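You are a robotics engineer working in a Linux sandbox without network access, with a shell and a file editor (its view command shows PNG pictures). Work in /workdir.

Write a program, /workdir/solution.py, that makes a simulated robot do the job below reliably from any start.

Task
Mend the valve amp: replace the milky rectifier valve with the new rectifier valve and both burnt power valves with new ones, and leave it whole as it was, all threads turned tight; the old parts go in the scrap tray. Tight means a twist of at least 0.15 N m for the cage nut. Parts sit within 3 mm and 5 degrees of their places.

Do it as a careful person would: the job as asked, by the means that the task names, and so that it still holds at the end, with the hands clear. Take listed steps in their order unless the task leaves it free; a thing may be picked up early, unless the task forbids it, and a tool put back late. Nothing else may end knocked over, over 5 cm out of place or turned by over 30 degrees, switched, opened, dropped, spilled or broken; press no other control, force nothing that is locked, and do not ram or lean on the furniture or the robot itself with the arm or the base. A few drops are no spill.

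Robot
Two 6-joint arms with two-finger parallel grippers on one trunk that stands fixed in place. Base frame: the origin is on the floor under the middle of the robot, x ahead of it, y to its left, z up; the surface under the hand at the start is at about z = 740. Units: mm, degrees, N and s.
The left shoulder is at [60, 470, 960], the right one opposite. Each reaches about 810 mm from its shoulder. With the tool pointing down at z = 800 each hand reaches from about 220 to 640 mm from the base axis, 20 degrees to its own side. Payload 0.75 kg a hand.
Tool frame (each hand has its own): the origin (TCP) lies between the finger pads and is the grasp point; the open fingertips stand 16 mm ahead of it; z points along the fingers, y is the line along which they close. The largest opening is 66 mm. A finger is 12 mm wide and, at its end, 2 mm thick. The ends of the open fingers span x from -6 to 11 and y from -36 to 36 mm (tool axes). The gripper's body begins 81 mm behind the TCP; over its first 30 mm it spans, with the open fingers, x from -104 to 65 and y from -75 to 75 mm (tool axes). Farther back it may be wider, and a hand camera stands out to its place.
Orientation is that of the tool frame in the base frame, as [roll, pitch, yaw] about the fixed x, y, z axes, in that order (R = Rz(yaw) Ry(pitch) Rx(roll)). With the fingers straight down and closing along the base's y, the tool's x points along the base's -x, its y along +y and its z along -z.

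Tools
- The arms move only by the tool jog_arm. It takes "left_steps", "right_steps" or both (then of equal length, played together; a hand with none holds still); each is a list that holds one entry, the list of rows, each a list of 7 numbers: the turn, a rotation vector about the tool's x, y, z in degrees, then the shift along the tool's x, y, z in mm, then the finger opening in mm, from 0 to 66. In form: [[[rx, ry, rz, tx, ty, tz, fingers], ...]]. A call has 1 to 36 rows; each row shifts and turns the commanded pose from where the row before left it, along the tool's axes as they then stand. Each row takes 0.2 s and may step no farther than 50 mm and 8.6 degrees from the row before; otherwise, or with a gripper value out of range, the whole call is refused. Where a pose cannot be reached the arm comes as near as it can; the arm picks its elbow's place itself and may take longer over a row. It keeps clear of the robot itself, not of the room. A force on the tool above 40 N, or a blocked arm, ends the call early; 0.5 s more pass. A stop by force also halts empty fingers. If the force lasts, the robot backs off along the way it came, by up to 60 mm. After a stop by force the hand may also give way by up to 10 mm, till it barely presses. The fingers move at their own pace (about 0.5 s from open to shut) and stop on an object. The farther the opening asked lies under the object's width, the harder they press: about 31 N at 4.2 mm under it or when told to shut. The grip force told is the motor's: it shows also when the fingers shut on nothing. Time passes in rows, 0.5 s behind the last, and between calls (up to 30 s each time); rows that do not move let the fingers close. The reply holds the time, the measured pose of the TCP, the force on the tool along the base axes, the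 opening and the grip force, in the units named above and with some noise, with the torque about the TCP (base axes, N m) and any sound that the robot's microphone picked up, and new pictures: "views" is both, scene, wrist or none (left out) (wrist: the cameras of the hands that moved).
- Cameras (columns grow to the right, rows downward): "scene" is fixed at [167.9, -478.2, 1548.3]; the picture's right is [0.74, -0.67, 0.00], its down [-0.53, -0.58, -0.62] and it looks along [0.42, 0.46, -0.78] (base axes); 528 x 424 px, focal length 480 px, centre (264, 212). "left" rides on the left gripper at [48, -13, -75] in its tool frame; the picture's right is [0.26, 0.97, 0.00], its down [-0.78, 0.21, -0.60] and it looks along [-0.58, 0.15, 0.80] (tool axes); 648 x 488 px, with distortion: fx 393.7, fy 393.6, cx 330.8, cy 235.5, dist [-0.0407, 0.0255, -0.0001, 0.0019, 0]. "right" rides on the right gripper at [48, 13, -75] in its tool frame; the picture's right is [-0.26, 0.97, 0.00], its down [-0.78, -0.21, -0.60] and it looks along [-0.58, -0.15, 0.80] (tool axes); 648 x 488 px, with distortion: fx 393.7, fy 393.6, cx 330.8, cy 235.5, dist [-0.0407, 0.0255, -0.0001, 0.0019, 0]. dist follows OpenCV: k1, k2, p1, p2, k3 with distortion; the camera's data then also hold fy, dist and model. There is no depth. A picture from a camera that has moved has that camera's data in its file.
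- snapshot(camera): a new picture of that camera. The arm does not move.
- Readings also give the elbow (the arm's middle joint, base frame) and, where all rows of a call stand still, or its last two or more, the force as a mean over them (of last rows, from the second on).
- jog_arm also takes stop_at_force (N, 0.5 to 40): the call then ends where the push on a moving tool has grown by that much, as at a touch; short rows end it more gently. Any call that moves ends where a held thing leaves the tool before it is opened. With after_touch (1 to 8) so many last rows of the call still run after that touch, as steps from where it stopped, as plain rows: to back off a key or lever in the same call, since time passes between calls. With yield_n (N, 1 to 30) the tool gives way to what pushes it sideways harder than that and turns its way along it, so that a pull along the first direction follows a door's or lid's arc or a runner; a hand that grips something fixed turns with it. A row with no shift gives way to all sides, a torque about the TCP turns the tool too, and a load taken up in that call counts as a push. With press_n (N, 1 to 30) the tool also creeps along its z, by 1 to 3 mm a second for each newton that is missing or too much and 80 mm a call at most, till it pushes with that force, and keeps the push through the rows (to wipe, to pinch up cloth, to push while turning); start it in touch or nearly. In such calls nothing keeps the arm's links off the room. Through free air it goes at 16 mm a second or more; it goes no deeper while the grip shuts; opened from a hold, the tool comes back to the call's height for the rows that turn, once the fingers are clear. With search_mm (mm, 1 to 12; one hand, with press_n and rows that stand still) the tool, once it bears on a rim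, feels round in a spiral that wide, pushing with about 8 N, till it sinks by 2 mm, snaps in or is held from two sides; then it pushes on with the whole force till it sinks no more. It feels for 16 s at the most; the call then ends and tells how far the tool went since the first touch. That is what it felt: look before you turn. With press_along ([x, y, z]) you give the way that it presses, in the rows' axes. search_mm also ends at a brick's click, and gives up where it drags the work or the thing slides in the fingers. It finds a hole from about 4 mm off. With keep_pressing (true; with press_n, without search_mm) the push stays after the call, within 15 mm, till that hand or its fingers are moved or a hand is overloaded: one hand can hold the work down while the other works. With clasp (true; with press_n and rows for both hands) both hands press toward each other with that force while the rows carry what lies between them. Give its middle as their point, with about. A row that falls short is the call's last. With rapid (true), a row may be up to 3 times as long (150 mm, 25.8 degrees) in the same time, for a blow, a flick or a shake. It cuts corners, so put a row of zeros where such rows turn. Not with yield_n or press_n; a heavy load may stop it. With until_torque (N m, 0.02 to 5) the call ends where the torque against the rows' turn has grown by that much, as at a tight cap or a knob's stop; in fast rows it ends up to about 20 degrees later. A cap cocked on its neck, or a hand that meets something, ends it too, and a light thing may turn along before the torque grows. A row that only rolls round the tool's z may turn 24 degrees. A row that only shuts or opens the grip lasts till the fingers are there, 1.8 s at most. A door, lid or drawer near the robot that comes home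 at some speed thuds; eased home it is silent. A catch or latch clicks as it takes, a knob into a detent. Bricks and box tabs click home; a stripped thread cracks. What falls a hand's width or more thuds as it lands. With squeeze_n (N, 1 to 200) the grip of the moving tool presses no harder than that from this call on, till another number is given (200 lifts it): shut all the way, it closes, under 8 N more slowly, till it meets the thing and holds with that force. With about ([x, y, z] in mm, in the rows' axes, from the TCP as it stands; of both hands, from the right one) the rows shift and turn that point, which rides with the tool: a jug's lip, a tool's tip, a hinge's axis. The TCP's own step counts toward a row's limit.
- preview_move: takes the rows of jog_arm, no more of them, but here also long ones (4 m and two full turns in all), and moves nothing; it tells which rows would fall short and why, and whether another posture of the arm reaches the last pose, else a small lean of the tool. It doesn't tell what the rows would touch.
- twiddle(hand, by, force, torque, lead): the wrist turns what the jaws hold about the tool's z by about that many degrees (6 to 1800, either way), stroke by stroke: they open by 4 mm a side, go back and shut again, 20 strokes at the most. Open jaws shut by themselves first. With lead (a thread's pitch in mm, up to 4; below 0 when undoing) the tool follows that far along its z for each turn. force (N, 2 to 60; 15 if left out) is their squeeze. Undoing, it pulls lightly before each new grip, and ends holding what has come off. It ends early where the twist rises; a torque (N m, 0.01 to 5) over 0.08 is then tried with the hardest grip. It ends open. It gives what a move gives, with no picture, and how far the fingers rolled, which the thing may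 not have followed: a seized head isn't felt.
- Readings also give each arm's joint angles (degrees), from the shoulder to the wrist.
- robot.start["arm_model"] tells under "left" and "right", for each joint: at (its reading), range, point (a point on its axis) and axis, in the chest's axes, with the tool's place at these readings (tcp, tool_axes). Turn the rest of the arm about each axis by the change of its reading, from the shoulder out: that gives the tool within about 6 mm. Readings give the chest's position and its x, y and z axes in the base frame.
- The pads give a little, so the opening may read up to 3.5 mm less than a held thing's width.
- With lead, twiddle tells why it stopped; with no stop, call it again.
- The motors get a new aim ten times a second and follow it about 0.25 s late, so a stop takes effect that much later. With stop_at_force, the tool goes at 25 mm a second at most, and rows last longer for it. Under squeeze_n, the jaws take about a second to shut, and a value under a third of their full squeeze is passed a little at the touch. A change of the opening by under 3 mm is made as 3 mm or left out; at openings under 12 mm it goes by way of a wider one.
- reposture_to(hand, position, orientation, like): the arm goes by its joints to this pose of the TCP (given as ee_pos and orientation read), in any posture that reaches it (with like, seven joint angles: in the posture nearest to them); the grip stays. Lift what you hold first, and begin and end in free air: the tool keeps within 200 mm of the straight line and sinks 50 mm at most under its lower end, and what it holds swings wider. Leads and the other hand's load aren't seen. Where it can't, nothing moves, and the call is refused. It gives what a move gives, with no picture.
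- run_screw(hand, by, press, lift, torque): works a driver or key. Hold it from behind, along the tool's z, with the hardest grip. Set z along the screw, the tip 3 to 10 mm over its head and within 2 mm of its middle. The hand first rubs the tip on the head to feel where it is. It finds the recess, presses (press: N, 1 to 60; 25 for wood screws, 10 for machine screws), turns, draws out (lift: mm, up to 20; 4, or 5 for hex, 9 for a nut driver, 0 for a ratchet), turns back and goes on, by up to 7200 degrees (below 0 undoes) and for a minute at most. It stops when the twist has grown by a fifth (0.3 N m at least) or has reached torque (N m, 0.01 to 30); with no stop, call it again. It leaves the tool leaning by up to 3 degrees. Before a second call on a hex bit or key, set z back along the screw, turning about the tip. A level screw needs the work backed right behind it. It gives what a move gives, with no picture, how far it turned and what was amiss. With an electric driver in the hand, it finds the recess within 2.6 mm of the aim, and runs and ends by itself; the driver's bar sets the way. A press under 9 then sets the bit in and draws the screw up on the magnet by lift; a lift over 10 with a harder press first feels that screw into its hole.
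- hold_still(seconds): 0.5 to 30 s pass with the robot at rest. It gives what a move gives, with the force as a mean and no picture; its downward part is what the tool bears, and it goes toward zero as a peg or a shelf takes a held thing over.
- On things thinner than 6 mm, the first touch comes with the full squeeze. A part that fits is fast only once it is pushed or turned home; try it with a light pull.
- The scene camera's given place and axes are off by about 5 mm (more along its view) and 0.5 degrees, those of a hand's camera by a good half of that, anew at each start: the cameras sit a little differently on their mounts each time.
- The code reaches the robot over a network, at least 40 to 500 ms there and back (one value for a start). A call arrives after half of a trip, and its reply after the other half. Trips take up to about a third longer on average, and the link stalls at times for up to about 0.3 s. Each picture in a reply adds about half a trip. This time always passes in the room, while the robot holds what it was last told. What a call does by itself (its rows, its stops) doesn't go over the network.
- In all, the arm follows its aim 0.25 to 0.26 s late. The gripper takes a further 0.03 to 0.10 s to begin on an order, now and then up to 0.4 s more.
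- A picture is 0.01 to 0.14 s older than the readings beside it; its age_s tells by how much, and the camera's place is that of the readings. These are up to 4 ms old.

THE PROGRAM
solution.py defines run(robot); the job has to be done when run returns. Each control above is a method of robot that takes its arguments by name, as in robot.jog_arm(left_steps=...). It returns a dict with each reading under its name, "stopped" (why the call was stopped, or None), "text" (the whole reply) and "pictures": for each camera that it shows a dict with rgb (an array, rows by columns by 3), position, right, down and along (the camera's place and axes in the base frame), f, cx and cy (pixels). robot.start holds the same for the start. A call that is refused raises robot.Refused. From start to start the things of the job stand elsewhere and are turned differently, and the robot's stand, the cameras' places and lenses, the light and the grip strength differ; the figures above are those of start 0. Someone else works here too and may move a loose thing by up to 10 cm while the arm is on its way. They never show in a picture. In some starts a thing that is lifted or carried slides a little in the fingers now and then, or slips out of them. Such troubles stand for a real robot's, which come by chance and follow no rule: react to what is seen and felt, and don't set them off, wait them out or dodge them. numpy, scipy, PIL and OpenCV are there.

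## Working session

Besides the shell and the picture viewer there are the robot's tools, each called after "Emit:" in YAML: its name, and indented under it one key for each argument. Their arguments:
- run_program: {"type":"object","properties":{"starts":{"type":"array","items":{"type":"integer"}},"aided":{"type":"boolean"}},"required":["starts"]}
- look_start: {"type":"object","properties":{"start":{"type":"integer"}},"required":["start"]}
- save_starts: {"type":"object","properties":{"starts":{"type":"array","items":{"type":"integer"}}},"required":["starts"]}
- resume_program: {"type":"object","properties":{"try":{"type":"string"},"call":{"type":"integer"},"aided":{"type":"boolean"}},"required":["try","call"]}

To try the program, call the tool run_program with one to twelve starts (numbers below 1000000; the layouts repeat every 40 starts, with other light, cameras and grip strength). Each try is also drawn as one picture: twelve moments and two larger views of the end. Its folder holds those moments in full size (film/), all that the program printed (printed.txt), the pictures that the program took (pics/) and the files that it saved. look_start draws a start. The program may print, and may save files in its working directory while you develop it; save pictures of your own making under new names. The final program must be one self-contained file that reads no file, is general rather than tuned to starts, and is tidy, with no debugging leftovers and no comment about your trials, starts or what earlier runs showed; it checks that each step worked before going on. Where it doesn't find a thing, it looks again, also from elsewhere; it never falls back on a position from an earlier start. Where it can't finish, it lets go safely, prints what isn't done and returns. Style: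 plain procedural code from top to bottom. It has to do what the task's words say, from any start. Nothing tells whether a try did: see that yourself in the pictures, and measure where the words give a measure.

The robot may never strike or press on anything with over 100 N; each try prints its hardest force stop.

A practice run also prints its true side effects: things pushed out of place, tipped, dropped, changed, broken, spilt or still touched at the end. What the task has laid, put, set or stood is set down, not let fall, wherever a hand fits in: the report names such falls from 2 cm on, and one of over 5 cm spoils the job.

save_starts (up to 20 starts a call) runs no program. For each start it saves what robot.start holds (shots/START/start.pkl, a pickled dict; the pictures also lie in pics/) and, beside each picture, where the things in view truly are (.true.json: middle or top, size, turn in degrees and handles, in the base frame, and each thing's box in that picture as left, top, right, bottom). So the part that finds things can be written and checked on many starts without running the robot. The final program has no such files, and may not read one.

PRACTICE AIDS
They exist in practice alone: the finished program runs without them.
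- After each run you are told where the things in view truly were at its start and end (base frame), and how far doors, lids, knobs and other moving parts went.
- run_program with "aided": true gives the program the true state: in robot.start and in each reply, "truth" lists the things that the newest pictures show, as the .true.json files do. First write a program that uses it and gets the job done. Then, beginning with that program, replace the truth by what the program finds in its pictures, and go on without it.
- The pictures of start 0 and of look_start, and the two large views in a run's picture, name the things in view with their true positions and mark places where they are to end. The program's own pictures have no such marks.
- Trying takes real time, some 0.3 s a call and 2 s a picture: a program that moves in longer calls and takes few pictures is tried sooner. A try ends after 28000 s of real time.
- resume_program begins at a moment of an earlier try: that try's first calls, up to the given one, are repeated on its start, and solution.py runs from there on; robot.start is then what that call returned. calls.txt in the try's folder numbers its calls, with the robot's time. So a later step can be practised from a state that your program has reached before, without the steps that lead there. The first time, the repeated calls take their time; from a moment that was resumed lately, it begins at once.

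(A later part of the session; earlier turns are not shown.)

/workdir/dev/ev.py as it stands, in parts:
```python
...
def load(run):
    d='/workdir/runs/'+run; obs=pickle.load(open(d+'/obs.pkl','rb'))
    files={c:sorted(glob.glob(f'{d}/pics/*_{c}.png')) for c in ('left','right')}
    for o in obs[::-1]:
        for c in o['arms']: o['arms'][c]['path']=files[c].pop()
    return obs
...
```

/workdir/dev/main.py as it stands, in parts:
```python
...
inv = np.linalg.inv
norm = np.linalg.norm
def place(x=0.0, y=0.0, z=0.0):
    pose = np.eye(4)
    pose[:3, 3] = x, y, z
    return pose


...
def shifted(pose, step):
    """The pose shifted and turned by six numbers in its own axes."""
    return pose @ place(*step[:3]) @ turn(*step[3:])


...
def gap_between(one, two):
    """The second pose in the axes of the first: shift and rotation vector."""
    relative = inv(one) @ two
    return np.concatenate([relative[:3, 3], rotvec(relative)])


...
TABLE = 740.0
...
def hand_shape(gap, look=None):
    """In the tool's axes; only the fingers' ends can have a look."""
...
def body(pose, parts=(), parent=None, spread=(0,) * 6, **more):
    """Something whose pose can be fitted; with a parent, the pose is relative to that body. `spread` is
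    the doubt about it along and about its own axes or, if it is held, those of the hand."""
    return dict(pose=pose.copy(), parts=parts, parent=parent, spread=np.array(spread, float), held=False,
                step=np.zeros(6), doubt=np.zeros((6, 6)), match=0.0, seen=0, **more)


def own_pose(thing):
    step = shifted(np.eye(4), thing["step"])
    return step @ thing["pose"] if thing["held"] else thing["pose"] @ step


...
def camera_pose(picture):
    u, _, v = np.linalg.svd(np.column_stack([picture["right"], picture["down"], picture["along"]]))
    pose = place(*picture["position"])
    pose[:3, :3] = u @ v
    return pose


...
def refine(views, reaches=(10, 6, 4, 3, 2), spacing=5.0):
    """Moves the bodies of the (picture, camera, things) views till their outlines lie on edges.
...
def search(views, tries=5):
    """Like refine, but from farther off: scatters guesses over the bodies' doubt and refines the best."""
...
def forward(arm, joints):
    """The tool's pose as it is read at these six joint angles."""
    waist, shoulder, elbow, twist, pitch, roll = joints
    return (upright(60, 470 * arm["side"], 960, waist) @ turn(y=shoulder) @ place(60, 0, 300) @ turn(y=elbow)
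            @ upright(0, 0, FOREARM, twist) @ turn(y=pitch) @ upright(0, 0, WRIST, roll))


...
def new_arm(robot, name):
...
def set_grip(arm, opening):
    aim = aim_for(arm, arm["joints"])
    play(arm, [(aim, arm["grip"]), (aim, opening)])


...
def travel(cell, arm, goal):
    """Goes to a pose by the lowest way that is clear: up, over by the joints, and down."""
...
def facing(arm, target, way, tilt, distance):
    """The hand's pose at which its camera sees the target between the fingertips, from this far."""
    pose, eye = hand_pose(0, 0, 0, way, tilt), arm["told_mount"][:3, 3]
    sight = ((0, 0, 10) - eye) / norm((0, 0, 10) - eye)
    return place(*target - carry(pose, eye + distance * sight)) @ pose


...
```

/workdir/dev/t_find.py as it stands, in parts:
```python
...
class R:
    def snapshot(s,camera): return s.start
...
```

View /workdir/v/m.png

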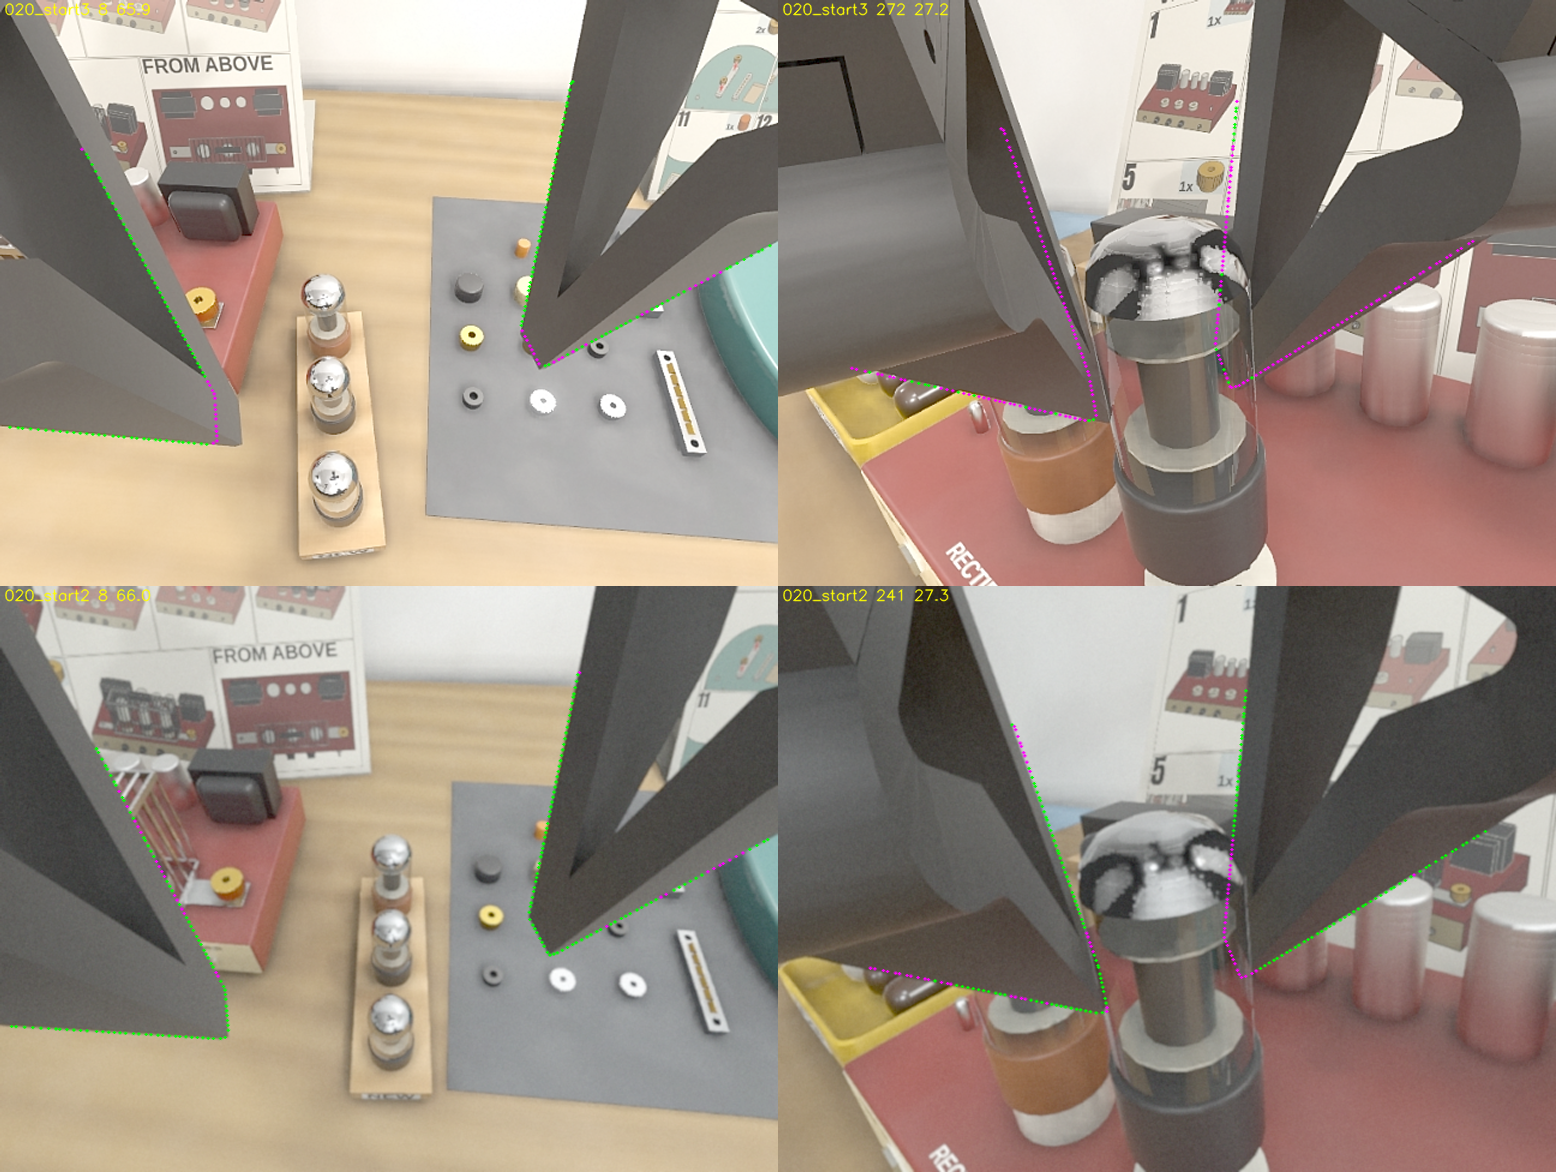

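```bash
cd /workdir
cat > /tmp/t4.py <<'E'
import sys; sys.path.insert(0,'/workdir/dev')
import os,glob,pickle; os.chdir('/tmp')
import viz,data,main as m,numpy as np,cv2
class Rb: pass
def cal(arm,pictures,clip):
    fingers = m.body(np.eye(4), m.hand_shape(arm["gap"], (-1, 0, -2)))
    camera = m.body(arm["told_mount"]@m.place(z=4*clip), spread=[2.3] * 3 + [0.3] * 3)
    if clip:
        dark=[dict(p,rgb=np.maximum(p['rgb'],cv2.threshold(p['rgb'][...,1].copy(),0,255,cv2.THRESH_OTSU)[0])) for p in pictures]
        m.search([(p, camera, [fingers]) for p in dark]); mm=fingers['match']
        m.refine([(p, camera, [fingers]) for p in pictures],(3,2,2))
    else: m.search([(p, camera, [fingers]) for p in pictures]); mm=0
    return m.own_pose(camera),fingers['match'],mm
G=[]
for s in range(40):
    r=Rb(); r.start=pickle.load(open(f'/workdir/shots/{s}/start.pkl','rb'))
    line=f'{s:2d} '
    for h in ('left','right'):
        a=m.new_arm(r,h); p=r.start['pictures'][h]
        P,q,mm=cal(a,[dict(p)],1); P0,q0,_=cal(a,[dict(p)],0)
        g=m.gap_between(a['told_mount'],P); G.append(g)
        line+=f"{h[0]} {g.round(1)} {mm:.2f} {q:.2f} old {q0:.2f} d{m.norm(m.gap_between(P,P0)[:3]):.1f}   "
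    print(line)
print(np.mean(G,0),np.std(G,0))
E
python3 /tmp/t4.py
```

```text
 0 l [-0.2 -2.1  2.3  0.2 -0.  -0.1] 0.79 0.98 old 0.98 d0.0   r [ 1.3  0.4  2.6  0.1 -0.1 -0.3] 0.28 0.72 old 0.73 d0.1   
 1 l [-2.   0.5  2.4 -0.2 -0.1 -0.2] 0.75 0.94 old 0.94 d0.0   r [-0.4 -1.3  2.4  0.   0.   0.1] 0.24 0.69 old 0.70 d0.1   
 2 l [-0.9  1.   4.9 -0.2  0.1  0. ] 0.78 0.97 old 0.97 d0.1   r [ 0.4 -0.6  5.1 -0.1  0.1  0.3] 0.29 0.79 old 0.80 d0.0   
 3 l [-0.7  0.3  5.5 -0.1  0.   0.1] 0.75 0.92 old 0.92 d0.0   r [ 1.  -0.2  0.2 -0.1  0.1 -0.1] 0.24 0.62 old 0.70 d4.4   
 4 l [ 1.   2.3 -1.4 -0.1  0.1 -0.1] 0.62 0.89 old 0.89 d0.0   r [-3.2 -1.1  4.6  0.  -0.   0.3] 0.53 0.81 old 0.72 d3.4   
 5 l [ 0.8  1.1 -2.8 -0.   0.1 -0.2] 0.58 0.88 old 0.89 d0.1   r [-1.3 -1.3  4.2  0.  -0.2  0.1] 0.34 0.83 old 0.83 d0.0   
 6 l [ 1.3  1.4  5.4 -0.   0.1 -0. ] 0.63 0.93 old 0.94 d0.0   r [-2.5 -0.   0.7 -0.1 -0.1  0. ] 0.39 0.81 old 0.81 d0.0   
 7 l [ 1.2 -1.1 -2.8 -0.   0.  -0.1] 0.72 0.95 old 0.95 d0.1   r [ 0.9  1.   2.6 -0.1 -0.   0.1] 0.28 0.79 old 0.79 d0.1   
 8 l [-0.7 -1.6 -2.2 -0.  -0.1  0.1] 0.71 0.88 old 0.88 d0.0   r [-1.1 -0.1  3.3  0.1 -0.   0.2] 0.63 0.86 old 0.86 d0.0   
 9 l [-2.4  2.8  1.   0.1  0.1 -0.1] 0.76 0.91 old 0.92 d0.0   r [-2.7 -0.9  3.9  0.1 -0.   0.2] 0.41 0.82 old 0.83 d0.0   
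10 l [-1.1 -0.6 -1.2  0.1  0.1 -0.1] 0.81 0.97 old 0.97 d0.0   r [ 2.5 -1.   2.8  0.1 -0.   0.1] 0.27 0.72 old 0.73 d0.0   
11 l [-1.3 -1.5 -1.3  0.1 -0.1 -0. ] 0.66 0.85 old 0.85 d0.1   r [ 2.  -3.2  3.8 -0.   0.1  0.1] 0.32 0.79 old 0.78 d0.1   
12 l [ 0.2 -1.5 -2.6 -0.1 -0.1  0.2] 0.62 0.68 old 0.92 d2.5   r [-0.2 -5.8  1.2  0.2 -0.   0.1] 0.45 0.73 old 0.74 d0.1   
13 l [-0.   1.8 -1.3 -0.  -0.   0. ] 0.72 0.92 old 0.92 d0.0   r [ 1.2  1.   4.1 -0.1 -0.  -0.1] 0.16 0.55 old 0.77 d2.9   
14 l [-0.3 -0.4 -3.5 -0.1 -0.2  0.3] 0.56 0.67 old 0.91 d3.2   r [ 2.1  1.7  3.7  0.  -0.1  0.1] 0.36 0.79 old 0.79 d0.1   
15 l [ 0.5  0.6 -2.3  0.1  0.  -0. ] 0.84 0.97 old 0.97 d0.0   r [ 0.7 -2.2 -1.6 -0.2  0.1  0.3] 0.37 0.80 old 0.71 d6.9   
16 l [ 2.   2.  -2.7 -0.3  0.  -0.4] 0.79 0.92 old 0.92 d0.0   r [ 1.3  1.5  1.4 -0.1  0.1  0.1] 0.23 0.74 old 0.74 d0.1   
17 l [ 2.7  2.7  1.2 -0.1  0.1 -0.1] 0.70 0.97 old 0.98 d0.0   r [ 0.   1.8  2.5 -0.1  0.   0.1] 0.18 0.69 old 0.72 d0.1   
18 l [ 2.5  0.2  0.6  0.1  0.2 -0.2] 0.73 0.92 old 0.92 d0.0   r [-0.6 -0.3 -0.9  0.1 -0.1  0.3] 0.48 0.86 old 0.86 d0.1   
19 l [-2.7  2.4 -0.  -0.  -0.2  0.2] 0.72 0.95 old 0.95 d0.0   r [ 0.8 -4.  -1.1  0.2 -0.   0.2] 0.26 0.79 old 0.78 d0.1   
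20 l [-0.5  0.2 -4.1  0.1  0.   0.1] 0.76 0.87 old 0.87 d0.1   r [-0.2 -1.6  1.3 -0.1 -0.   0. ] 0.15 0.36 old 0.74 d5.4   
21 l [ 1.9  1.7  1.7  0.1  0.  -0.3] 0.66 0.84 old 0.84 d0.0   r [ 1.4 -0.2 -1.3 -0.1 -0.1  0. ] 0.46 0.81 old 0.83 d0.1   
22 l [-3.9 -1.  -0.8 -0.1 -0.  -0.2] 0.79 0.93 old 0.93 d0.0   r [-0.2 -2.7 -2.5  0.1 -0.1 -0. ] 0.37 0.78 old 0.79 d0.1   
23 l [ 3.6  0.5 -2.9 -0.1  0.2 -0.1] 0.77 0.95 old 0.96 d0.1   r [-0.8 -1.2  0.9  0.2 -0.   0.2] 0.34 0.75 old 0.72 d0.1   
24 l [ 2.2  1.5 -1.3 -0.1 -0.   0.1] 0.76 0.91 old 0.91 d0.0   r [-1.2  0.3 -1.2  0.  -0.1  0.1] 0.36 0.71 old 0.71 d0.1   
25 l [ 1.5 -0.   3.8  0.1 -0.   0. ] 0.72 0.92 old 0.92 d0.0   r [ 0.8 -3.1  5.2  0.1 -0.   0. ] 0.34 0.73 old 0.73 d0.1   
26 l [ 0.1 -1.1 -4.9  0.1  0.   0.2] 0.76 0.96 old 0.96 d0.0   r [-0.4 -2.9  4.2  0.1 -0.1  0. ] 0.25 0.68 old 0.69 d0.1   
27 l [ 1.5  0.5 -1.5  0.1  0.  -0.1] 0.64 0.91 old 0.91 d0.0   r [ 3.5 -1.4 -2.6 -0.   0.2  0.1] 0.40 0.75 old 0.68 d6.6   
28 l [ 1.6 -0.2 -2.3 -0.  -0.1  0.1] 0.67 0.86 old 0.86 d0.0   r [-0.8  1.5  2.6  0.   0.  -0.1] 0.35 0.62 old 0.78 d2.7   
29 l [-1.4 -0.4 -2.2  0.1  0.  -0.2] 0.78 0.98 old 0.98 d0.0   r [ 3.5 -2.1  5.9  0.1  0.2  0.2] 0.18 0.68 old 0.70 d0.2   
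30 l [ 1.9 -1.   0.2  0.   0.   0.1] 0.71 0.93 old 0.94 d0.0   r [-0.4 -1.4  0.4  0.1  0.   0.1] 0.30 0.78 old 0.78 d0.1   
31 l [ 1.3  0.5 -2.5 -0.2 -0.1  0.2] 0.67 0.70 old 0.89 d2.3   r [-0.4 -0.2  2.9  0.  -0.1  0.1] 0.31 0.53 old 0.81 d2.8   
32 l [ 3.1 -0.1  1.2 -0.  -0.  -0.1] 0.57 0.67 old 0.93 d2.2   r [-0.1 -0.8  2.4  0.1 -0.2  0.1] 0.25 0.72 old 0.69 d1.5   
33 l [ 2.1 -2.  -1.3  0.1  0.2 -0.1] 0.61 0.94 old 0.94 d0.0   r [ 1.2  2.1  4.4 -0.1 -0.   0.2] 0.34 0.79 old 0.79 d0.0   
34 l [-1.9 -0.1  1.1  0.2 -0.  -0.1] 0.73 0.92 old 0.91 d0.1   r [-1.  -1.6  1.5  0.1 -0.1  0.2] 0.27 0.48 old 0.75 d2.6   
35 l [ 2.7 -0.5  1.9 -0.  -0.  -0.1] 0.67 0.70 old 0.93 d2.8   r [ 0.4 -2.1  2.6 -0.1 -0.   0.2] 0.29 0.82 old 0.83 d0.0   
36 l [-1.1  3.1 -2.1 -0.1  0.1  0. ] 0.77 0.96 old 0.96 d0.0   r [ 0.1 -1.3 -1.2  0.2 -0.   0.5] 0.43 0.84 old 0.84 d0.1   
37 l [-0.6  2.6 -1.2 -0.1 -0.1 -0. ] 0.78 0.94 old 0.94 d0.0   r [ 1.1 -4.1  3.  -0.  -0.   0. ] 0.43 0.82 old 0.81 d0.1   
38 l [ 2.   0.7  2.5  0.1 -0.   0.1] 0.73 0.97 old 0.97 d0.0   r [ 0.6 -2.6  4.7  0.2  0.   0.4] 0.34 0.74 old 0.74 d0.0   
39 l [-1.6 -0.8 -0.8  0.1  0.1  0.3] 0.67 0.89 old 0.89 d0.1   r [-0.8 -3.9  0.3  0.1 -0.  -0.2] 0.28 0.76 old 0.76 d0.1   
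[ 0.28 -0.37  0.79  0.01  0.    0.05] [1.61 1.75 2.67 0.11 0.09 0.16]
```

```bash
cd /workdir; cat > solution.py <<'E'
import sys; sys.path.insert(0,'/workdir/dev')
import pickle
from main import *
def run(robot):
    arms=new_arm(robot,'left'),new_arm(robot,'right'); cell=dict(things=[a['hand'] for a in arms]); out={}
    for arm in arms:
        travel(cell, arm, facing(arm, (520, 0, TABLE + 40), -30 * arm["side"], 8, 450))
        out[arm['name']]=L=[(robot.start[arm['name']+'_finger_gap'],robot.start['pictures'][arm['name']],None)]
        for g in (10,38,66):
            set_grip(arm,g); read=forward(arm,arm['joints']); p=robot.snapshot(camera=arm['name'])['pictures'][arm['name']]
            L.append((arm['gap'],p,inv(read)@camera_pose(p)))
    pickle.dump(out,open('cal.pkl','wb'))
E
```

```text
(no output)
```

Emit:
run_program:
  starts: [3,4,15,20,27,31]
  aided: true

```text
start 3: the program ran to its end; ended at 18 s after 14 calls; force stops 0; side effects: none; picture: runs/027_start3/film.png
truly, at the start (base frame, mm): valve cage middle [501.0, -50.0, 854.0], turned -90.0 degrees; new rectifier valve middle [508.0, -266.0, 789.0], turned -79.0 degrees; new power valve middle [445.0, -279.0, 785.0], turned -79.0 degrees; new power valve middle [382.0, -291.0, 785.0], turned -79.0 degrees; cage nut middle [501.0, -174.0, 806.0], turned -90.0 degrees; milky rectifier valve middle [501.0, 7.0, 841.0], turned -90.0 degrees; burnt power valve middle [501.0, -50.0, 837.0], turned -90.0 degrees; burnt power valve middle [501.0, -107.0, 837.0], turned -90.0 degrees; scrap tray top [537.0, 230.0, 744.0], turned -90.0 degrees; valve holder middle [445.0, -279.0, 748.0], turned -79.0 degrees; valve amplifier middle [540.0, -50.0, 800.0], turned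 -90.0 degrees; scrap tray middle [537.0, 230.0, 755.0], turned -90.0 degrees
truly, at the end (base frame, mm): valve cage middle [501.0, -50.0, 854.0], turned -90.0 degrees; new rectifier valve middle [508.0, -266.0, 789.0], turned -79.0 degrees; new power valve middle [445.0, -279.0, 785.0], turned -79.0 degrees; new power valve middle [382.0, -291.0, 785.0], turned -79.0 degrees; cage nut middle [501.0, -174.0, 806.0], turned -90.0 degrees; milky rectifier valve middle [501.0, 7.0, 841.0], turned -90.0 degrees; burnt power valve middle [501.0, -50.0, 837.0], turned -90.0 degrees; burnt power valve middle [501.0, -107.0, 837.0], turned -90.0 degrees; scrap tray top [537.0, 230.0, 744.0], turned -90.0 degrees; valve amplifier middle [540.0, -50.0, 800.0], turned -90.0 degrees; valve holder middle [445.0, -279.0, 748.0], turned -79.0 degrees; scrap tray middle [537.0, 230.0, 755.0], turned -90.0 degrees

start 4: the program ran to its end; ended at 20 s after 14 calls; force stops 0; side effects: none; picture: runs/027_start4/film.png
truly, at the start (base frame, mm): valve cage middle [501.0, -50.0, 854.0], turned -90.0 degrees; new rectifier valve middle [502.0, -303.0, 789.0], turned -88.0 degrees; new power valve middle [438.0, -305.0, 785.0], turned -88.0 degrees; new power valve middle [374.0, -308.0, 785.0], turned -88.0 degrees; cage nut middle [501.0, -174.0, 806.0], turned -90.0 degrees; milky rectifier valve middle [501.0, 7.0, 841.0], turned -90.0 degrees; burnt power valve middle [501.0, -50.0, 837.0], turned -90.0 degrees; burnt power valve middle [501.0, -107.0, 837.0], turned -90.0 degrees; scrap tray top [537.0, 230.0, 744.0], turned -90.0 degrees; valve amplifier middle [540.0, -50.0, 800.0], turned -90.0 degrees; valve holder middle [438.0, -305.0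, 748.0], turned -88.0 degrees; scrap tray middle [537.0, 230.0, 755.0], turned -90.0 degrees
truly, at the end (base frame, mm): valve cage middle [501.0, -50.0, 854.0], turned -90.0 degrees; new rectifier valve middle [502.0, -303.0, 789.0], turned -88.0 degrees; new power valve middle [438.0, -305.0, 785.0], turned -88.0 degrees; new power valve middle [374.0, -308.0, 785.0], turned -88.0 degrees; cage nut middle [501.0, -174.0, 806.0], turned -90.0 degrees; milky rectifier valve middle [501.0, 7.0, 841.0], turned -90.0 degrees; burnt power valve middle [501.0, -50.0, 837.0], turned -90.0 degrees; burnt power valve middle [501.0, -107.0, 837.0], turned -90.0 degrees; scrap tray top [537.0, 230.0, 744.0], turned -90.0 degrees; valve amplifier middle [540.0, -50.0, 800.0], turned -90.0 degrees; valve holder middle [438.0, -305.0, 748.0], turned -88.0 degrees; scrap tray middle [537.0, 230.0, 755.0], turned -90.0 degrees

start 15: the program ran to its end; ended at 19 s after 14 calls; force stops 0; side effects: none; picture: runs/027_start15/film.png
truly, at the start (base frame, mm): valve cage middle [501.0, -50.0, 854.0], turned -90.0 degrees; new rectifier valve middle [599.0, -286.0, 789.0], turned -82.0 degrees; new power valve middle [536.0, -294.0, 785.0], turned -82.0 degrees; new power valve middle [472.0, -303.0, 785.0], turned -82.0 degrees; cage nut middle [501.0, -174.0, 806.0], turned -90.0 degrees; milky rectifier valve middle [501.0, 7.0, 841.0], turned -90.0 degrees; burnt power valve middle [501.0, -50.0, 837.0], turned -90.0 degrees; burnt power valve middle [501.0, -107.0, 837.0], turned -90.0 degrees; scrap tray top [537.0, 230.0, 744.0], turned -90.0 degrees; valve amplifier middle [540.0, -50.0, 800.0], turned -90.0 degrees; scrap tray middle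 [537.0, 230.0, 755.0], turned -90.0 degrees; valve holder middle [536.0, -294.0, 748.0], turned -82.0 degrees
truly, at the end (base frame, mm): valve cage middle [501.0, -50.0, 854.0], turned -90.0 degrees; new rectifier valve middle [599.0, -286.0, 789.0], turned -82.0 degrees; new power valve middle [536.0, -294.0, 785.0], turned -82.0 degrees; new power valve middle [472.0, -303.0, 785.0], turned -82.0 degrees; cage nut middle [501.0, -174.0, 806.0], turned -90.0 degrees; milky rectifier valve middle [501.0, 7.0, 841.0], turned -90.0 degrees; burnt power valve middle [501.0, -50.0, 837.0], turned -90.0 degrees; burnt power valve middle [501.0, -107.0, 837.0], turned -90.0 degrees; scrap tray top [537.0, 230.0, 744.0], turned -90.0 degrees; valve amplifier middle [540.0, -50.0, 800.0], turned -90.0 degrees; scrap tray middle [537.0, 230.0, 755.0], turned -90.0 degrees

start 20: the program ran to its end; ended at 23 s after 14 calls; force stops 0; side effects: none; picture: runs/027_start20/film.png
truly, at the start (base frame, mm): valve cage middle [501.0, -50.0, 854.0], turned -90.0 degrees; new rectifier valve middle [519.0, -281.0, 789.0], turned -95.0 degrees; new power valve middle [455.0, -275.0, 785.0], turned -95.0 degrees; new power valve middle [391.0, -269.0, 785.0], turned -95.0 degrees; cage nut middle [501.0, -174.0, 806.0], turned -90.0 degrees; milky rectifier valve middle [501.0, 7.0, 841.0], turned -90.0 degrees; burnt power valve middle [501.0, -50.0, 837.0], turned -90.0 degrees; burnt power valve middle [501.0, -107.0, 837.0], turned -90.0 degrees; scrap tray top [537.0, 230.0, 744.0], turned -90.0 degrees; valve holder middle [455.0, -275.0, 748.0], turned -95.0 degrees; valve amplifier middle [540.0, -50.0, 800.0], turned -90.0 degrees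; tailpiece spacer middle [472.0, -385.0, 746.0], turned -90.0 degrees; scrap tray middle [537.0, 230.0, 755.0], turned -90.0 degrees; thumb nut middle [527.0, -385.0, 748.0], turned -90.0 degrees
truly, at the end (base frame, mm): valve cage middle [501.0, -50.0, 854.0], turned -90.0 degrees; new rectifier valve middle [519.0, -281.0, 789.0], turned -95.0 degrees; new power valve middle [455.0, -275.0, 785.0], turned -95.0 degrees; new power valve middle [391.0, -269.0, 785.0], turned -95.0 degrees; cage nut middle [501.0, -174.0, 806.0], turned -90.0 degrees; milky rectifier valve middle [501.0, 7.0, 841.0], turned -90.0 degrees; burnt power valve middle [501.0, -50.0, 837.0], turned -90.0 degrees; burnt power valve middle [501.0, -107.0, 837.0], turned -90.0 degrees; scrap tray top [537.0, 230.0, 744.0], turned -90.0 degrees; valve amplifier middle [540.0, -50.0, 800.0], turned -90.0 degrees; valve holder middle [455.0, -275.0, 748.0], turned -95.0 degrees; scrap tray middle [537.0, 230.0, 755.0], turned -90.0 degrees

start 27: the program ran to its end; ended at 22 s after 14 calls; force stops 0; side effects: none; picture: runs/027_start27/film.png
truly, at the start (base frame, mm): valve cage middle [501.0, -50.0, 854.0], turned -90.0 degrees; new rectifier valve middle [494.0, -262.0, 789.0], turned -71.0 degrees; new power valve middle [434.0, -283.0, 785.0], turned -71.0 degrees; new power valve middle [373.0, -304.0, 785.0], turned -71.0 degrees; cage nut middle [501.0, -174.0, 806.0], turned -90.0 degrees; milky rectifier valve middle [501.0, 7.0, 841.0], turned -90.0 degrees; burnt power valve middle [501.0, -50.0, 837.0], turned -90.0 degrees; burnt power valve middle [501.0, -107.0, 837.0], turned -90.0 degrees; scrap tray top [537.0, 230.0, 744.0],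 turned -90.0 degrees; power plug middle [310.0, 630.0, 746.0], turned -60.0 degrees; power lead middle [409.0, 610.0, 743.0]; power plug middle [310.0, 590.0, 746.0], turned 80.0 degrees; valve holder middle [434.0, -283.0, 748.0], turned -71.0 degrees; power plug middle [310.0, 555.0, 746.0], turned -60.0 degrees; power lead middle [409.0, 535.0, 743.0]; power plug middle [310.0, 515.0, 746.0], turned 80.0 degrees
truly, at the end (base frame, mm): valve cage middle [501.0, -50.0, 854.0], turned -90.0 degrees; new rectifier valve middle [494.0, -262.0, 789.0], turned -71.0 degrees; new power valve middle [434.0, -283.0, 785.0], turned -71.0 degrees; new power valve middle [373.0, -304.0, 785.0], turned -71.0 degrees; cage nut middle [501.0, -174.0, 806.0], turned -90.0 degrees; milky rectifier valve middle [501.0, 7.0, 841.0], turned -90.0 degrees; burnt power valve middle [501.0, -50.0, 837.0], turned -90.0 degrees; burnt power valve middle [501.0, -107.0, 837.0], turned -90.0 degrees; scrap tray top [537.0, 230.0, 744.0], turned -90.0 degrees; valve amplifier middle [540.0, -50.0, 800.0], turned -90.0 degrees; valve holder middle [434.0, -283.0, 748.0], turned -71.0 degrees; scrap tray middle [537.0, 230.0, 755.0], turned -90.0 degrees

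start 31: the program ran to its end; ended at 17 s after 14 calls; force stops 0; side effects: none; picture: runs/027_start31/film.png
truly, at the start (base frame, mm): valve cage middle [501.0, -50.0, 854.0], turned -90.0 degrees; new rectifier valve middle [533.0, -313.0, 789.0], turned -87.0 degrees; new power valve middle [469.0, -316.0, 785.0], turned -87.0 degrees; new power valve middle [405.0, -319.0, 785.0], turned -87.0 degrees; cage nut middle [501.0, -174.0, 806.0], turned -90.0 degrees; milky rectifier valve middle [501.0, 7.0, 841.0], turned -90.0 degrees; burnt power valve middle [501.0, -50.0, 837.0], turned -90.0 degrees; burnt power valve middle [501.0, -107.0, 837.0], turned -90.0 degrees; scrap tray top [537.0, 230.0, 744.0], turned -90.0 degrees; valve holder middle [469.0, -316.0, 748.0], turned -87.0 degrees; tailpiece spacer middle [472.0, -385.0, 746.0], turned -90.0 degrees; thumb nut middle [527.0, -385.0, 748.0], turned -90.0 degrees; valve amplifier middle [540.0, -50.0, 800.0], turned -90.0 degrees; thumbwheel middle [472.0, -440.0, 746.0], turned -90.0 degrees; thumb nut middle [527.0, -440.0, 748.0], turned -90.0 degrees; tone knob middle [582.0, -385.0, 750.0], turned -90.0 degrees
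truly, at the end (base frame, mm): valve cage middle [501.0, -50.0, 854.0], turned -90.0 degrees; new rectifier valve middle [533.0, -313.0, 789.0], turned -87.0 degrees; new power valve middle [469.0, -316.0, 785.0], turned -87.0 degrees; new power valve middle [405.0, -319.0, 785.0], turned -87.0 degrees; cage nut middle [501.0, -174.0, 806.0], turned -90.0 degrees; milky rectifier valve middle [501.0, 7.0, 841.0], turned -90.0 degrees; burnt power valve middle [501.0, -50.0, 837.0], turned -90.0 degrees; burnt power valve middle [501.0, -107.0, 837.0], turned -90.0 degrees; scrap tray top [537.0, 230.0, 744.0], turned -90.0 degrees; valve amplifier middle [540.0, -50.0, 800.0], turned -90.0 degrees; scrap tray middle [537.0, 230.0, 755.0], turned -90.0 degrees; valve holder middle [469.0, -316.0, 748.0], turned -87.0 degrees
```

```bash
cd /workdir; cat > /tmp/t5.py <<'E'
import sys; sys.path.insert(0,'/workdir/dev')
import os,glob,pickle,time; os.chdir('/tmp')
import viz,data,main as m,numpy as np,cv2
def cal(L,mount,look):
    camera = m.body(mount, spread=[2.6] * 3 + [0.3] * 3)
    views=[(p,camera,[m.body(np.eye(4), m.hand_shape(g, look))]) for g,p,_ in L]
    m.search(views)
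    return m.own_pose(camera),[round(v[2][0]['match'],2) for v in views]
rng=np.random.default_rng(0)
for d in sorted(glob.glob('/workdir/runs/027_*')):
    out=pickle.load(open(d+'/cal.pkl','rb'))
    for h,L in out.items():
        mount=L[1][2]; t=time.time()
        P,q=cal(L,mount,(-1,0,-2)); t=time.time()-t
        s=f"{d[-7:]} {h[0]} {m.gap_between(mount,P).round(1)} {np.array(q)} {t:.1f}s"
        for LL in (L,L[1:],[L[0],L[3]]):
            e=[m.norm(m.gap_between(P,cal(LL,m.shifted(P,rng.normal(size=6)*[2.5,2.5,3.5,.3,.3,.3]),(-1,0,-2))[0])[:3]) for k in range(6)]
            s+=f" | {np.sort(e)[-3:].round(1)}"
        print(s)
E
python3 /tmp/t5.py
```

```text
start15 l [ 0.3  0.7 -2.9  0.2  0.  -0.1] [0.98 0.66 0.84 0.94] 0.7s | [0.2 0.3 0.5] | [0.3 0.5 0.7] | [0.2 0.2 0.2]
start15 r [ 0.3 -2.5 -1.9 -0.2  0.2  0.3] [0.79 0.58 0.74 0.93] 0.7s | [0.4 0.5 0.7] | [0.4 0.5 0.7] | [0.4 0.4 0.5]
start20 l [-0.6  0.6 -4.2  0.1  0.1  0.1] [0.87 0.79 0.76 0.99] 0.6s | [0.4 0.5 0.7] | [0.5 0.6 0.6] | [0.2 0.2 0.5]
start20 r [-0.2  0.3 -3.6  0.  -0.  -0.1] [0.75 0.54 0.91 0.97] 0.6s | [0.3 0.4 0.7] | [0.3 0.4 0.4] | [0.3 0.6 9.5]
start27 l [ 2.1  0.6 -1.2  0.2 -0.  -0. ] [0.91 0.53 0.88 0.87] 0.6s | [0.4 0.5 0.7] | [0.5 0.6 1.5] | [0.2 0.4 0.4]
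start27 r [ 3.7 -1.8 -2.4 -0.1  0.2  0.1] [0.75 0.48 0.8  0.94] 0.6s | [0.3 0.4 0.5] | [0.5 0.6 0.7] | [0.6 6.6 6.6]
_start3 l [-1.4  0.9  5.7  0.   0.   0.1] [0.92 0.67 0.82 0.97] 0.6s | [0.1 0.3 0.3] | [0.3 0.4 0.4] | [0.4 0.4 0.6]
_start3 r [ 1.8  0.9 -2.3 -0.1 -0.   0.2] [0.74 0.51 0.85 0.96] 0.6s | [0.2 0.3 0.6] | [0.2 0.3 0.3] | [0.4 0.4 8.8]
start31 l [-0.   0.7 -4.9 -0.1  0.  -0.1] [0.89 0.83 0.8  0.99] 0.6s | [0.2 0.3 0.4] | [0.3 0.3 0.5] | [0.2 0.2 0.3]
start31 r [-1.9  0.6  0.2  0.1  0.1 -0.1] [0.81 0.63 0.91 0.95] 0.6s | [0.2 0.4 0.5] | [0.3 0.3 0.3] | [0.5 0.6 0.9]
_start4 l [ 0.4  2.3 -1.6  0.   0.1 -0.1] [0.9  0.71 0.82 0.95] 0.6s | [0.2 0.2 0.3] | [0.2 0.2 0.3] | [0.2 0.2 0.3]
_start4 r [-3.9 -1.   4.1  0.2  0.1  0.3] [0.82 0.69 0.8  0.93] 0.6s | [0.2 0.2 0.3] | [0.2 0.3 0.4] | [0.3 0.3 0.4]
```

```bash
cd /workdir
grep -h heard runs/020_start*/trace.txt | cut -c1-200 | head; grep -h "twirl\|pull<take_nut" runs/020_start2/trace.txt | cut -c1-150 | head -24; sed -n 1,48p dev/dry.py
```

```text
[118 356s] push<pull l 7  [497.8   6.9 873. ] F [-2.4  2.8 -2.2] Tz -0.01 gap 30.4  {'heard': 'pop'}
[147 415s] push<pull l 7  [498.6 -52.4 869.8] F [-0.8  1.2 -2.6] Tz 0.04 gap 26.8  {'heard': 'pop'}
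[170 465s] push<pull l 7  [ 496.3 -106.6  864.6] F [-4.2  5.4 -3.3] Tz -0.01 gap 26.8  {'heard': 'pop'}
[213 556s] push<fit_valve r 7  [502.2   6.7 867.3] F [ 0.3  0.8 20.6] Tz -0.01 gap 30.4  {'heard': 'snap'}
[144 433s] push<pull l 7  [500.5  12.9 867.2] F [-3.1  3.2 -3.1] Tz 0.01 gap 30.4  {'heard': 'pop'}
[170 491s] push<pull l 7  [500.4 -44.3 859.9] F [-2.8  2.9 -2.8] Tz 0.01 gap 26.9  {'heard': 'pop'}
[199 553s] push<pull l 7  [ 499.9 -100.2  860. ] F [-1.3  1.9 -3.5] Tz 0.0 gap 26.7  {'heard': 'pop'}
[243 647s] push<fit_valve r 7  [501.6  11.5 863.5] F [ 2.6  2.8 21. ] Tz 0.01 gap 30.1  {'heard': 'snap'}
[23 64s] twirl<take_nut_off r 36  [ 501.1 -174.9  818.7] F [-0.6 -0.5 -0. ] Tz 0.03 gap 23.1  
[24 74s] twirl<take_nut_off r 36  [ 500.5 -174.1  818.5] F [-0.5 -0.9  0.2] Tz -0.01 gap 33.0  
[25 78s] twirl<take_nut_off r 13  [ 500.7 -174.2  818.5] F [-0.7 -0.2  0.1] Tz -0.01 gap 33.0  
[30 96s] twirl<take_nut_off r 36  [ 500.5 -175.2  818.2] F [-1.5 -0.8 -0.2] Tz 0.05 gap 23.1  
[31 106s] twirl<take_nut_off r 36  [ 500.2 -173.8  818.2] F [2.1 0.8 0.1] Tz 0.0 gap 32.8  
[32 110s] twirl<take_nut_off r 13  [ 499.4 -174.1  817.8] F [-2.2 -1.3 -0.1] Tz -0.02 gap 32.8  
[37 127s] twirl<take_nut_off r 36  [ 500.2 -175.5  819.2] F [-2.8 -1.2 -0.4] Tz 0.04 gap 23.1  
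[38 138s] twirl<take_nut_off r 36  [ 500.1 -174.6  818.7] F [-0.3  0.1 -0.8] Tz 0.06 gap 32.8  
[39 142s] twirl<take_nut_off r 13  [ 499.7 -174.5  818.5] F [-1.2 -0.1 -0.6] Tz 0.0 gap 32.8  
[44 160s] twirl<take_nut_off r 36  [ 499.8 -175.2  819.3] F [-0.5 -0.1  0.2] Tz 0.0 gap 23.1  
[45 170s] twirl<take_nut_off r 36  [ 499.9 -174.5  820.1] F [-0.8 -1.2 -1. ] Tz 0.02 gap 32.8  
[46 174s] twirl<take_nut_off r 13  [ 500.4 -174.5  820.2] F [-1.7 -1.1 -0.4] Tz 0.01 gap 32.8  
[53 195s] twirl<take_nut_off r 36  [ 500.2 -174.5  821. ] F [1.4 0.7 0.3] Tz 0.06 gap 23.1  
[54 206s] twirl<take_nut_off r 36  [ 499.9 -174.4  821.2] F [-3.1 -1.7 -0.7] Tz 0.0 gap 33.0  
[55 210s] twirl<take_nut_off r 13  [ 500.2 -174.6  821.4] F [-2.1 -0.7 -0.3] Tz -0.02 gap 32.8  
[60 227s] twirl<take_nut_off r 36  [ 499.8 -176.   822. ] F [-2.6 -1.  -0.5] Tz -0.01 gap 23.1  
[61 237s] twirl<take_nut_off r 36  [ 499.5 -175.   822.1] F [-0.5 -0.1 -0.4] Tz 0.0 gap 32.8  
[62 241s] twirl<take_nut_off r 13  [ 499.7 -175.2  822.3] F [-0.3 -0.4 -0.4] Tz 0.0 gap 32.8  
"""kinematic dry run of the job: ideal arms, looks always succeed"""
import sys,pickle,time; sys.path.insert(0,'/workdir/dev')
import main as m; from main import *
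np.set_printoptions(precision=0,suppress=True,linewidth=200)
def dry_cell(hx=-17,hy=-252,hyaw=13,start=0,warp=None):
    class R: pass
    r=R(); r.start=pickle.load(open(f'/workdir/shots/{start}/start.pkl','rb'))
    arms=new_arm(r,'left'),new_arm(r,'right')
    cell=dict(left=arms[0],right=arms[1],things=[a['hand'] for a in arms],stop=lambda n:None)
    amp=cell['amp']=body(place(501,-50,740),amp_shape(),name='amp')
    cell["cage"] = body(place(z=DECK), cage_shape(), amp, name="cage")
    cell["nut"] = body(place(0, STUD, DECK + 3), nut_shape(), amp, name="nut")
    cell["old"] = [body(place(0, y, SEATED), valve_shape(kind, False), amp, name="old valve", kind=kind) for y, kind in zip(SOCKETS, KINDS)]
    A=amp['pose']; tray=cell['tray']=body(A@place(36,280,0),tray_shape(),name='tray')
    holder=cell['holder']=body(A@upright(hx,hy,0,hyaw),holder_shape(),name='holder')
    cell['new']=[body(place(x,0,4),valve_shape(k,True),holder,name='new valve',kind=k) for x,k in zip(SLOTS,KINDS)]
    cell["things"] += [amp, cell["cage"], cell["nut"], *cell["old"],tray,holder,*cell['new']]
    for a in arms:
        a['lag']*=0
        if warp is not None: a['warp'][:9]=warp.normal(size=9)*([2.5]*6+[6,6,3]); set_joints(a,forward(a,a['joints']))
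    return cell
LOG=[]
def play(arm,steps,rest=2,**k):
    f=sys._getframe(1); n=[]
    while f and f.f_code.co_filename.endswith('main.py'): n.append(f.f_code.co_name); f=f.f_back
    poses=[true_pose(arm,j) for j,_ in steps]
    c=clearance(CELL[0],arm,poses).min() if CHECK else 0
    set_joints(arm,forward(arm,steps[-1][0])); arm['aim']=forward(arm,steps[-1][0]); arm['grip']=steps[-1][1]
    arm['gap']=max(steps[-1][1],WIDTH[0]); arm['hand']['parts']=hand_shape(arm['gap']); arm['force']=np.zeros(3)
    LOG.append(f"{arm['name'][0]} {'<'.join(x for x in n if x!='follow')} n={len(steps)} top={max(p[2,3] for p in poses):.0f} {where(arm)[:3,3]} q{arm['joints']} c={c:.0f}")
def look(cell,arms,loose=(),*a,**k):
    for t in cell['things']: t['match'],t['seen']=1,100
    return True
_grasp=m.grasp
def grasp(arm,t,w): WIDTH[0]=w-1; _grasp(arm,t,w)
def pull(arm,h,most): move(arm,up(where(arm),h)); return True
def lower(arm,pose,most=15): move(arm,pose)
WIDTH=[23]; CELL=[None]; CHECK=True
m.play=play; m.look=look; m.grasp=grasp; m.pull=pull; m.lower=lower; m.learn_lag=lambda *a:None; m.print=lambda *a:None
if __name__=='__main__':
    cell=CELL[0]=dry_cell(); L,R=cell['left'],cell['right']; t=time.time()
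    try:
        find(cell,L,cell['tray']); find(cell,R,cell['holder']); park(cell,L); take_nut_off(cell); take_cage_off(cell); park(cell,R)
        for v,o in zip(cell['old'],(37,0,-37)): scrap(cell,v,o)
        for v,y in zip(cell['new'],SOCKETS): fit_valve(cell,v,y)
        park(cell,L); put_cage_on(cell)
    finally:
        print('\n'.join(l for l in LOG if 'travel' in l or ('c=-' in l and 'set_grip' not in l and 'push' not in l))); print(time.time()-t)
```

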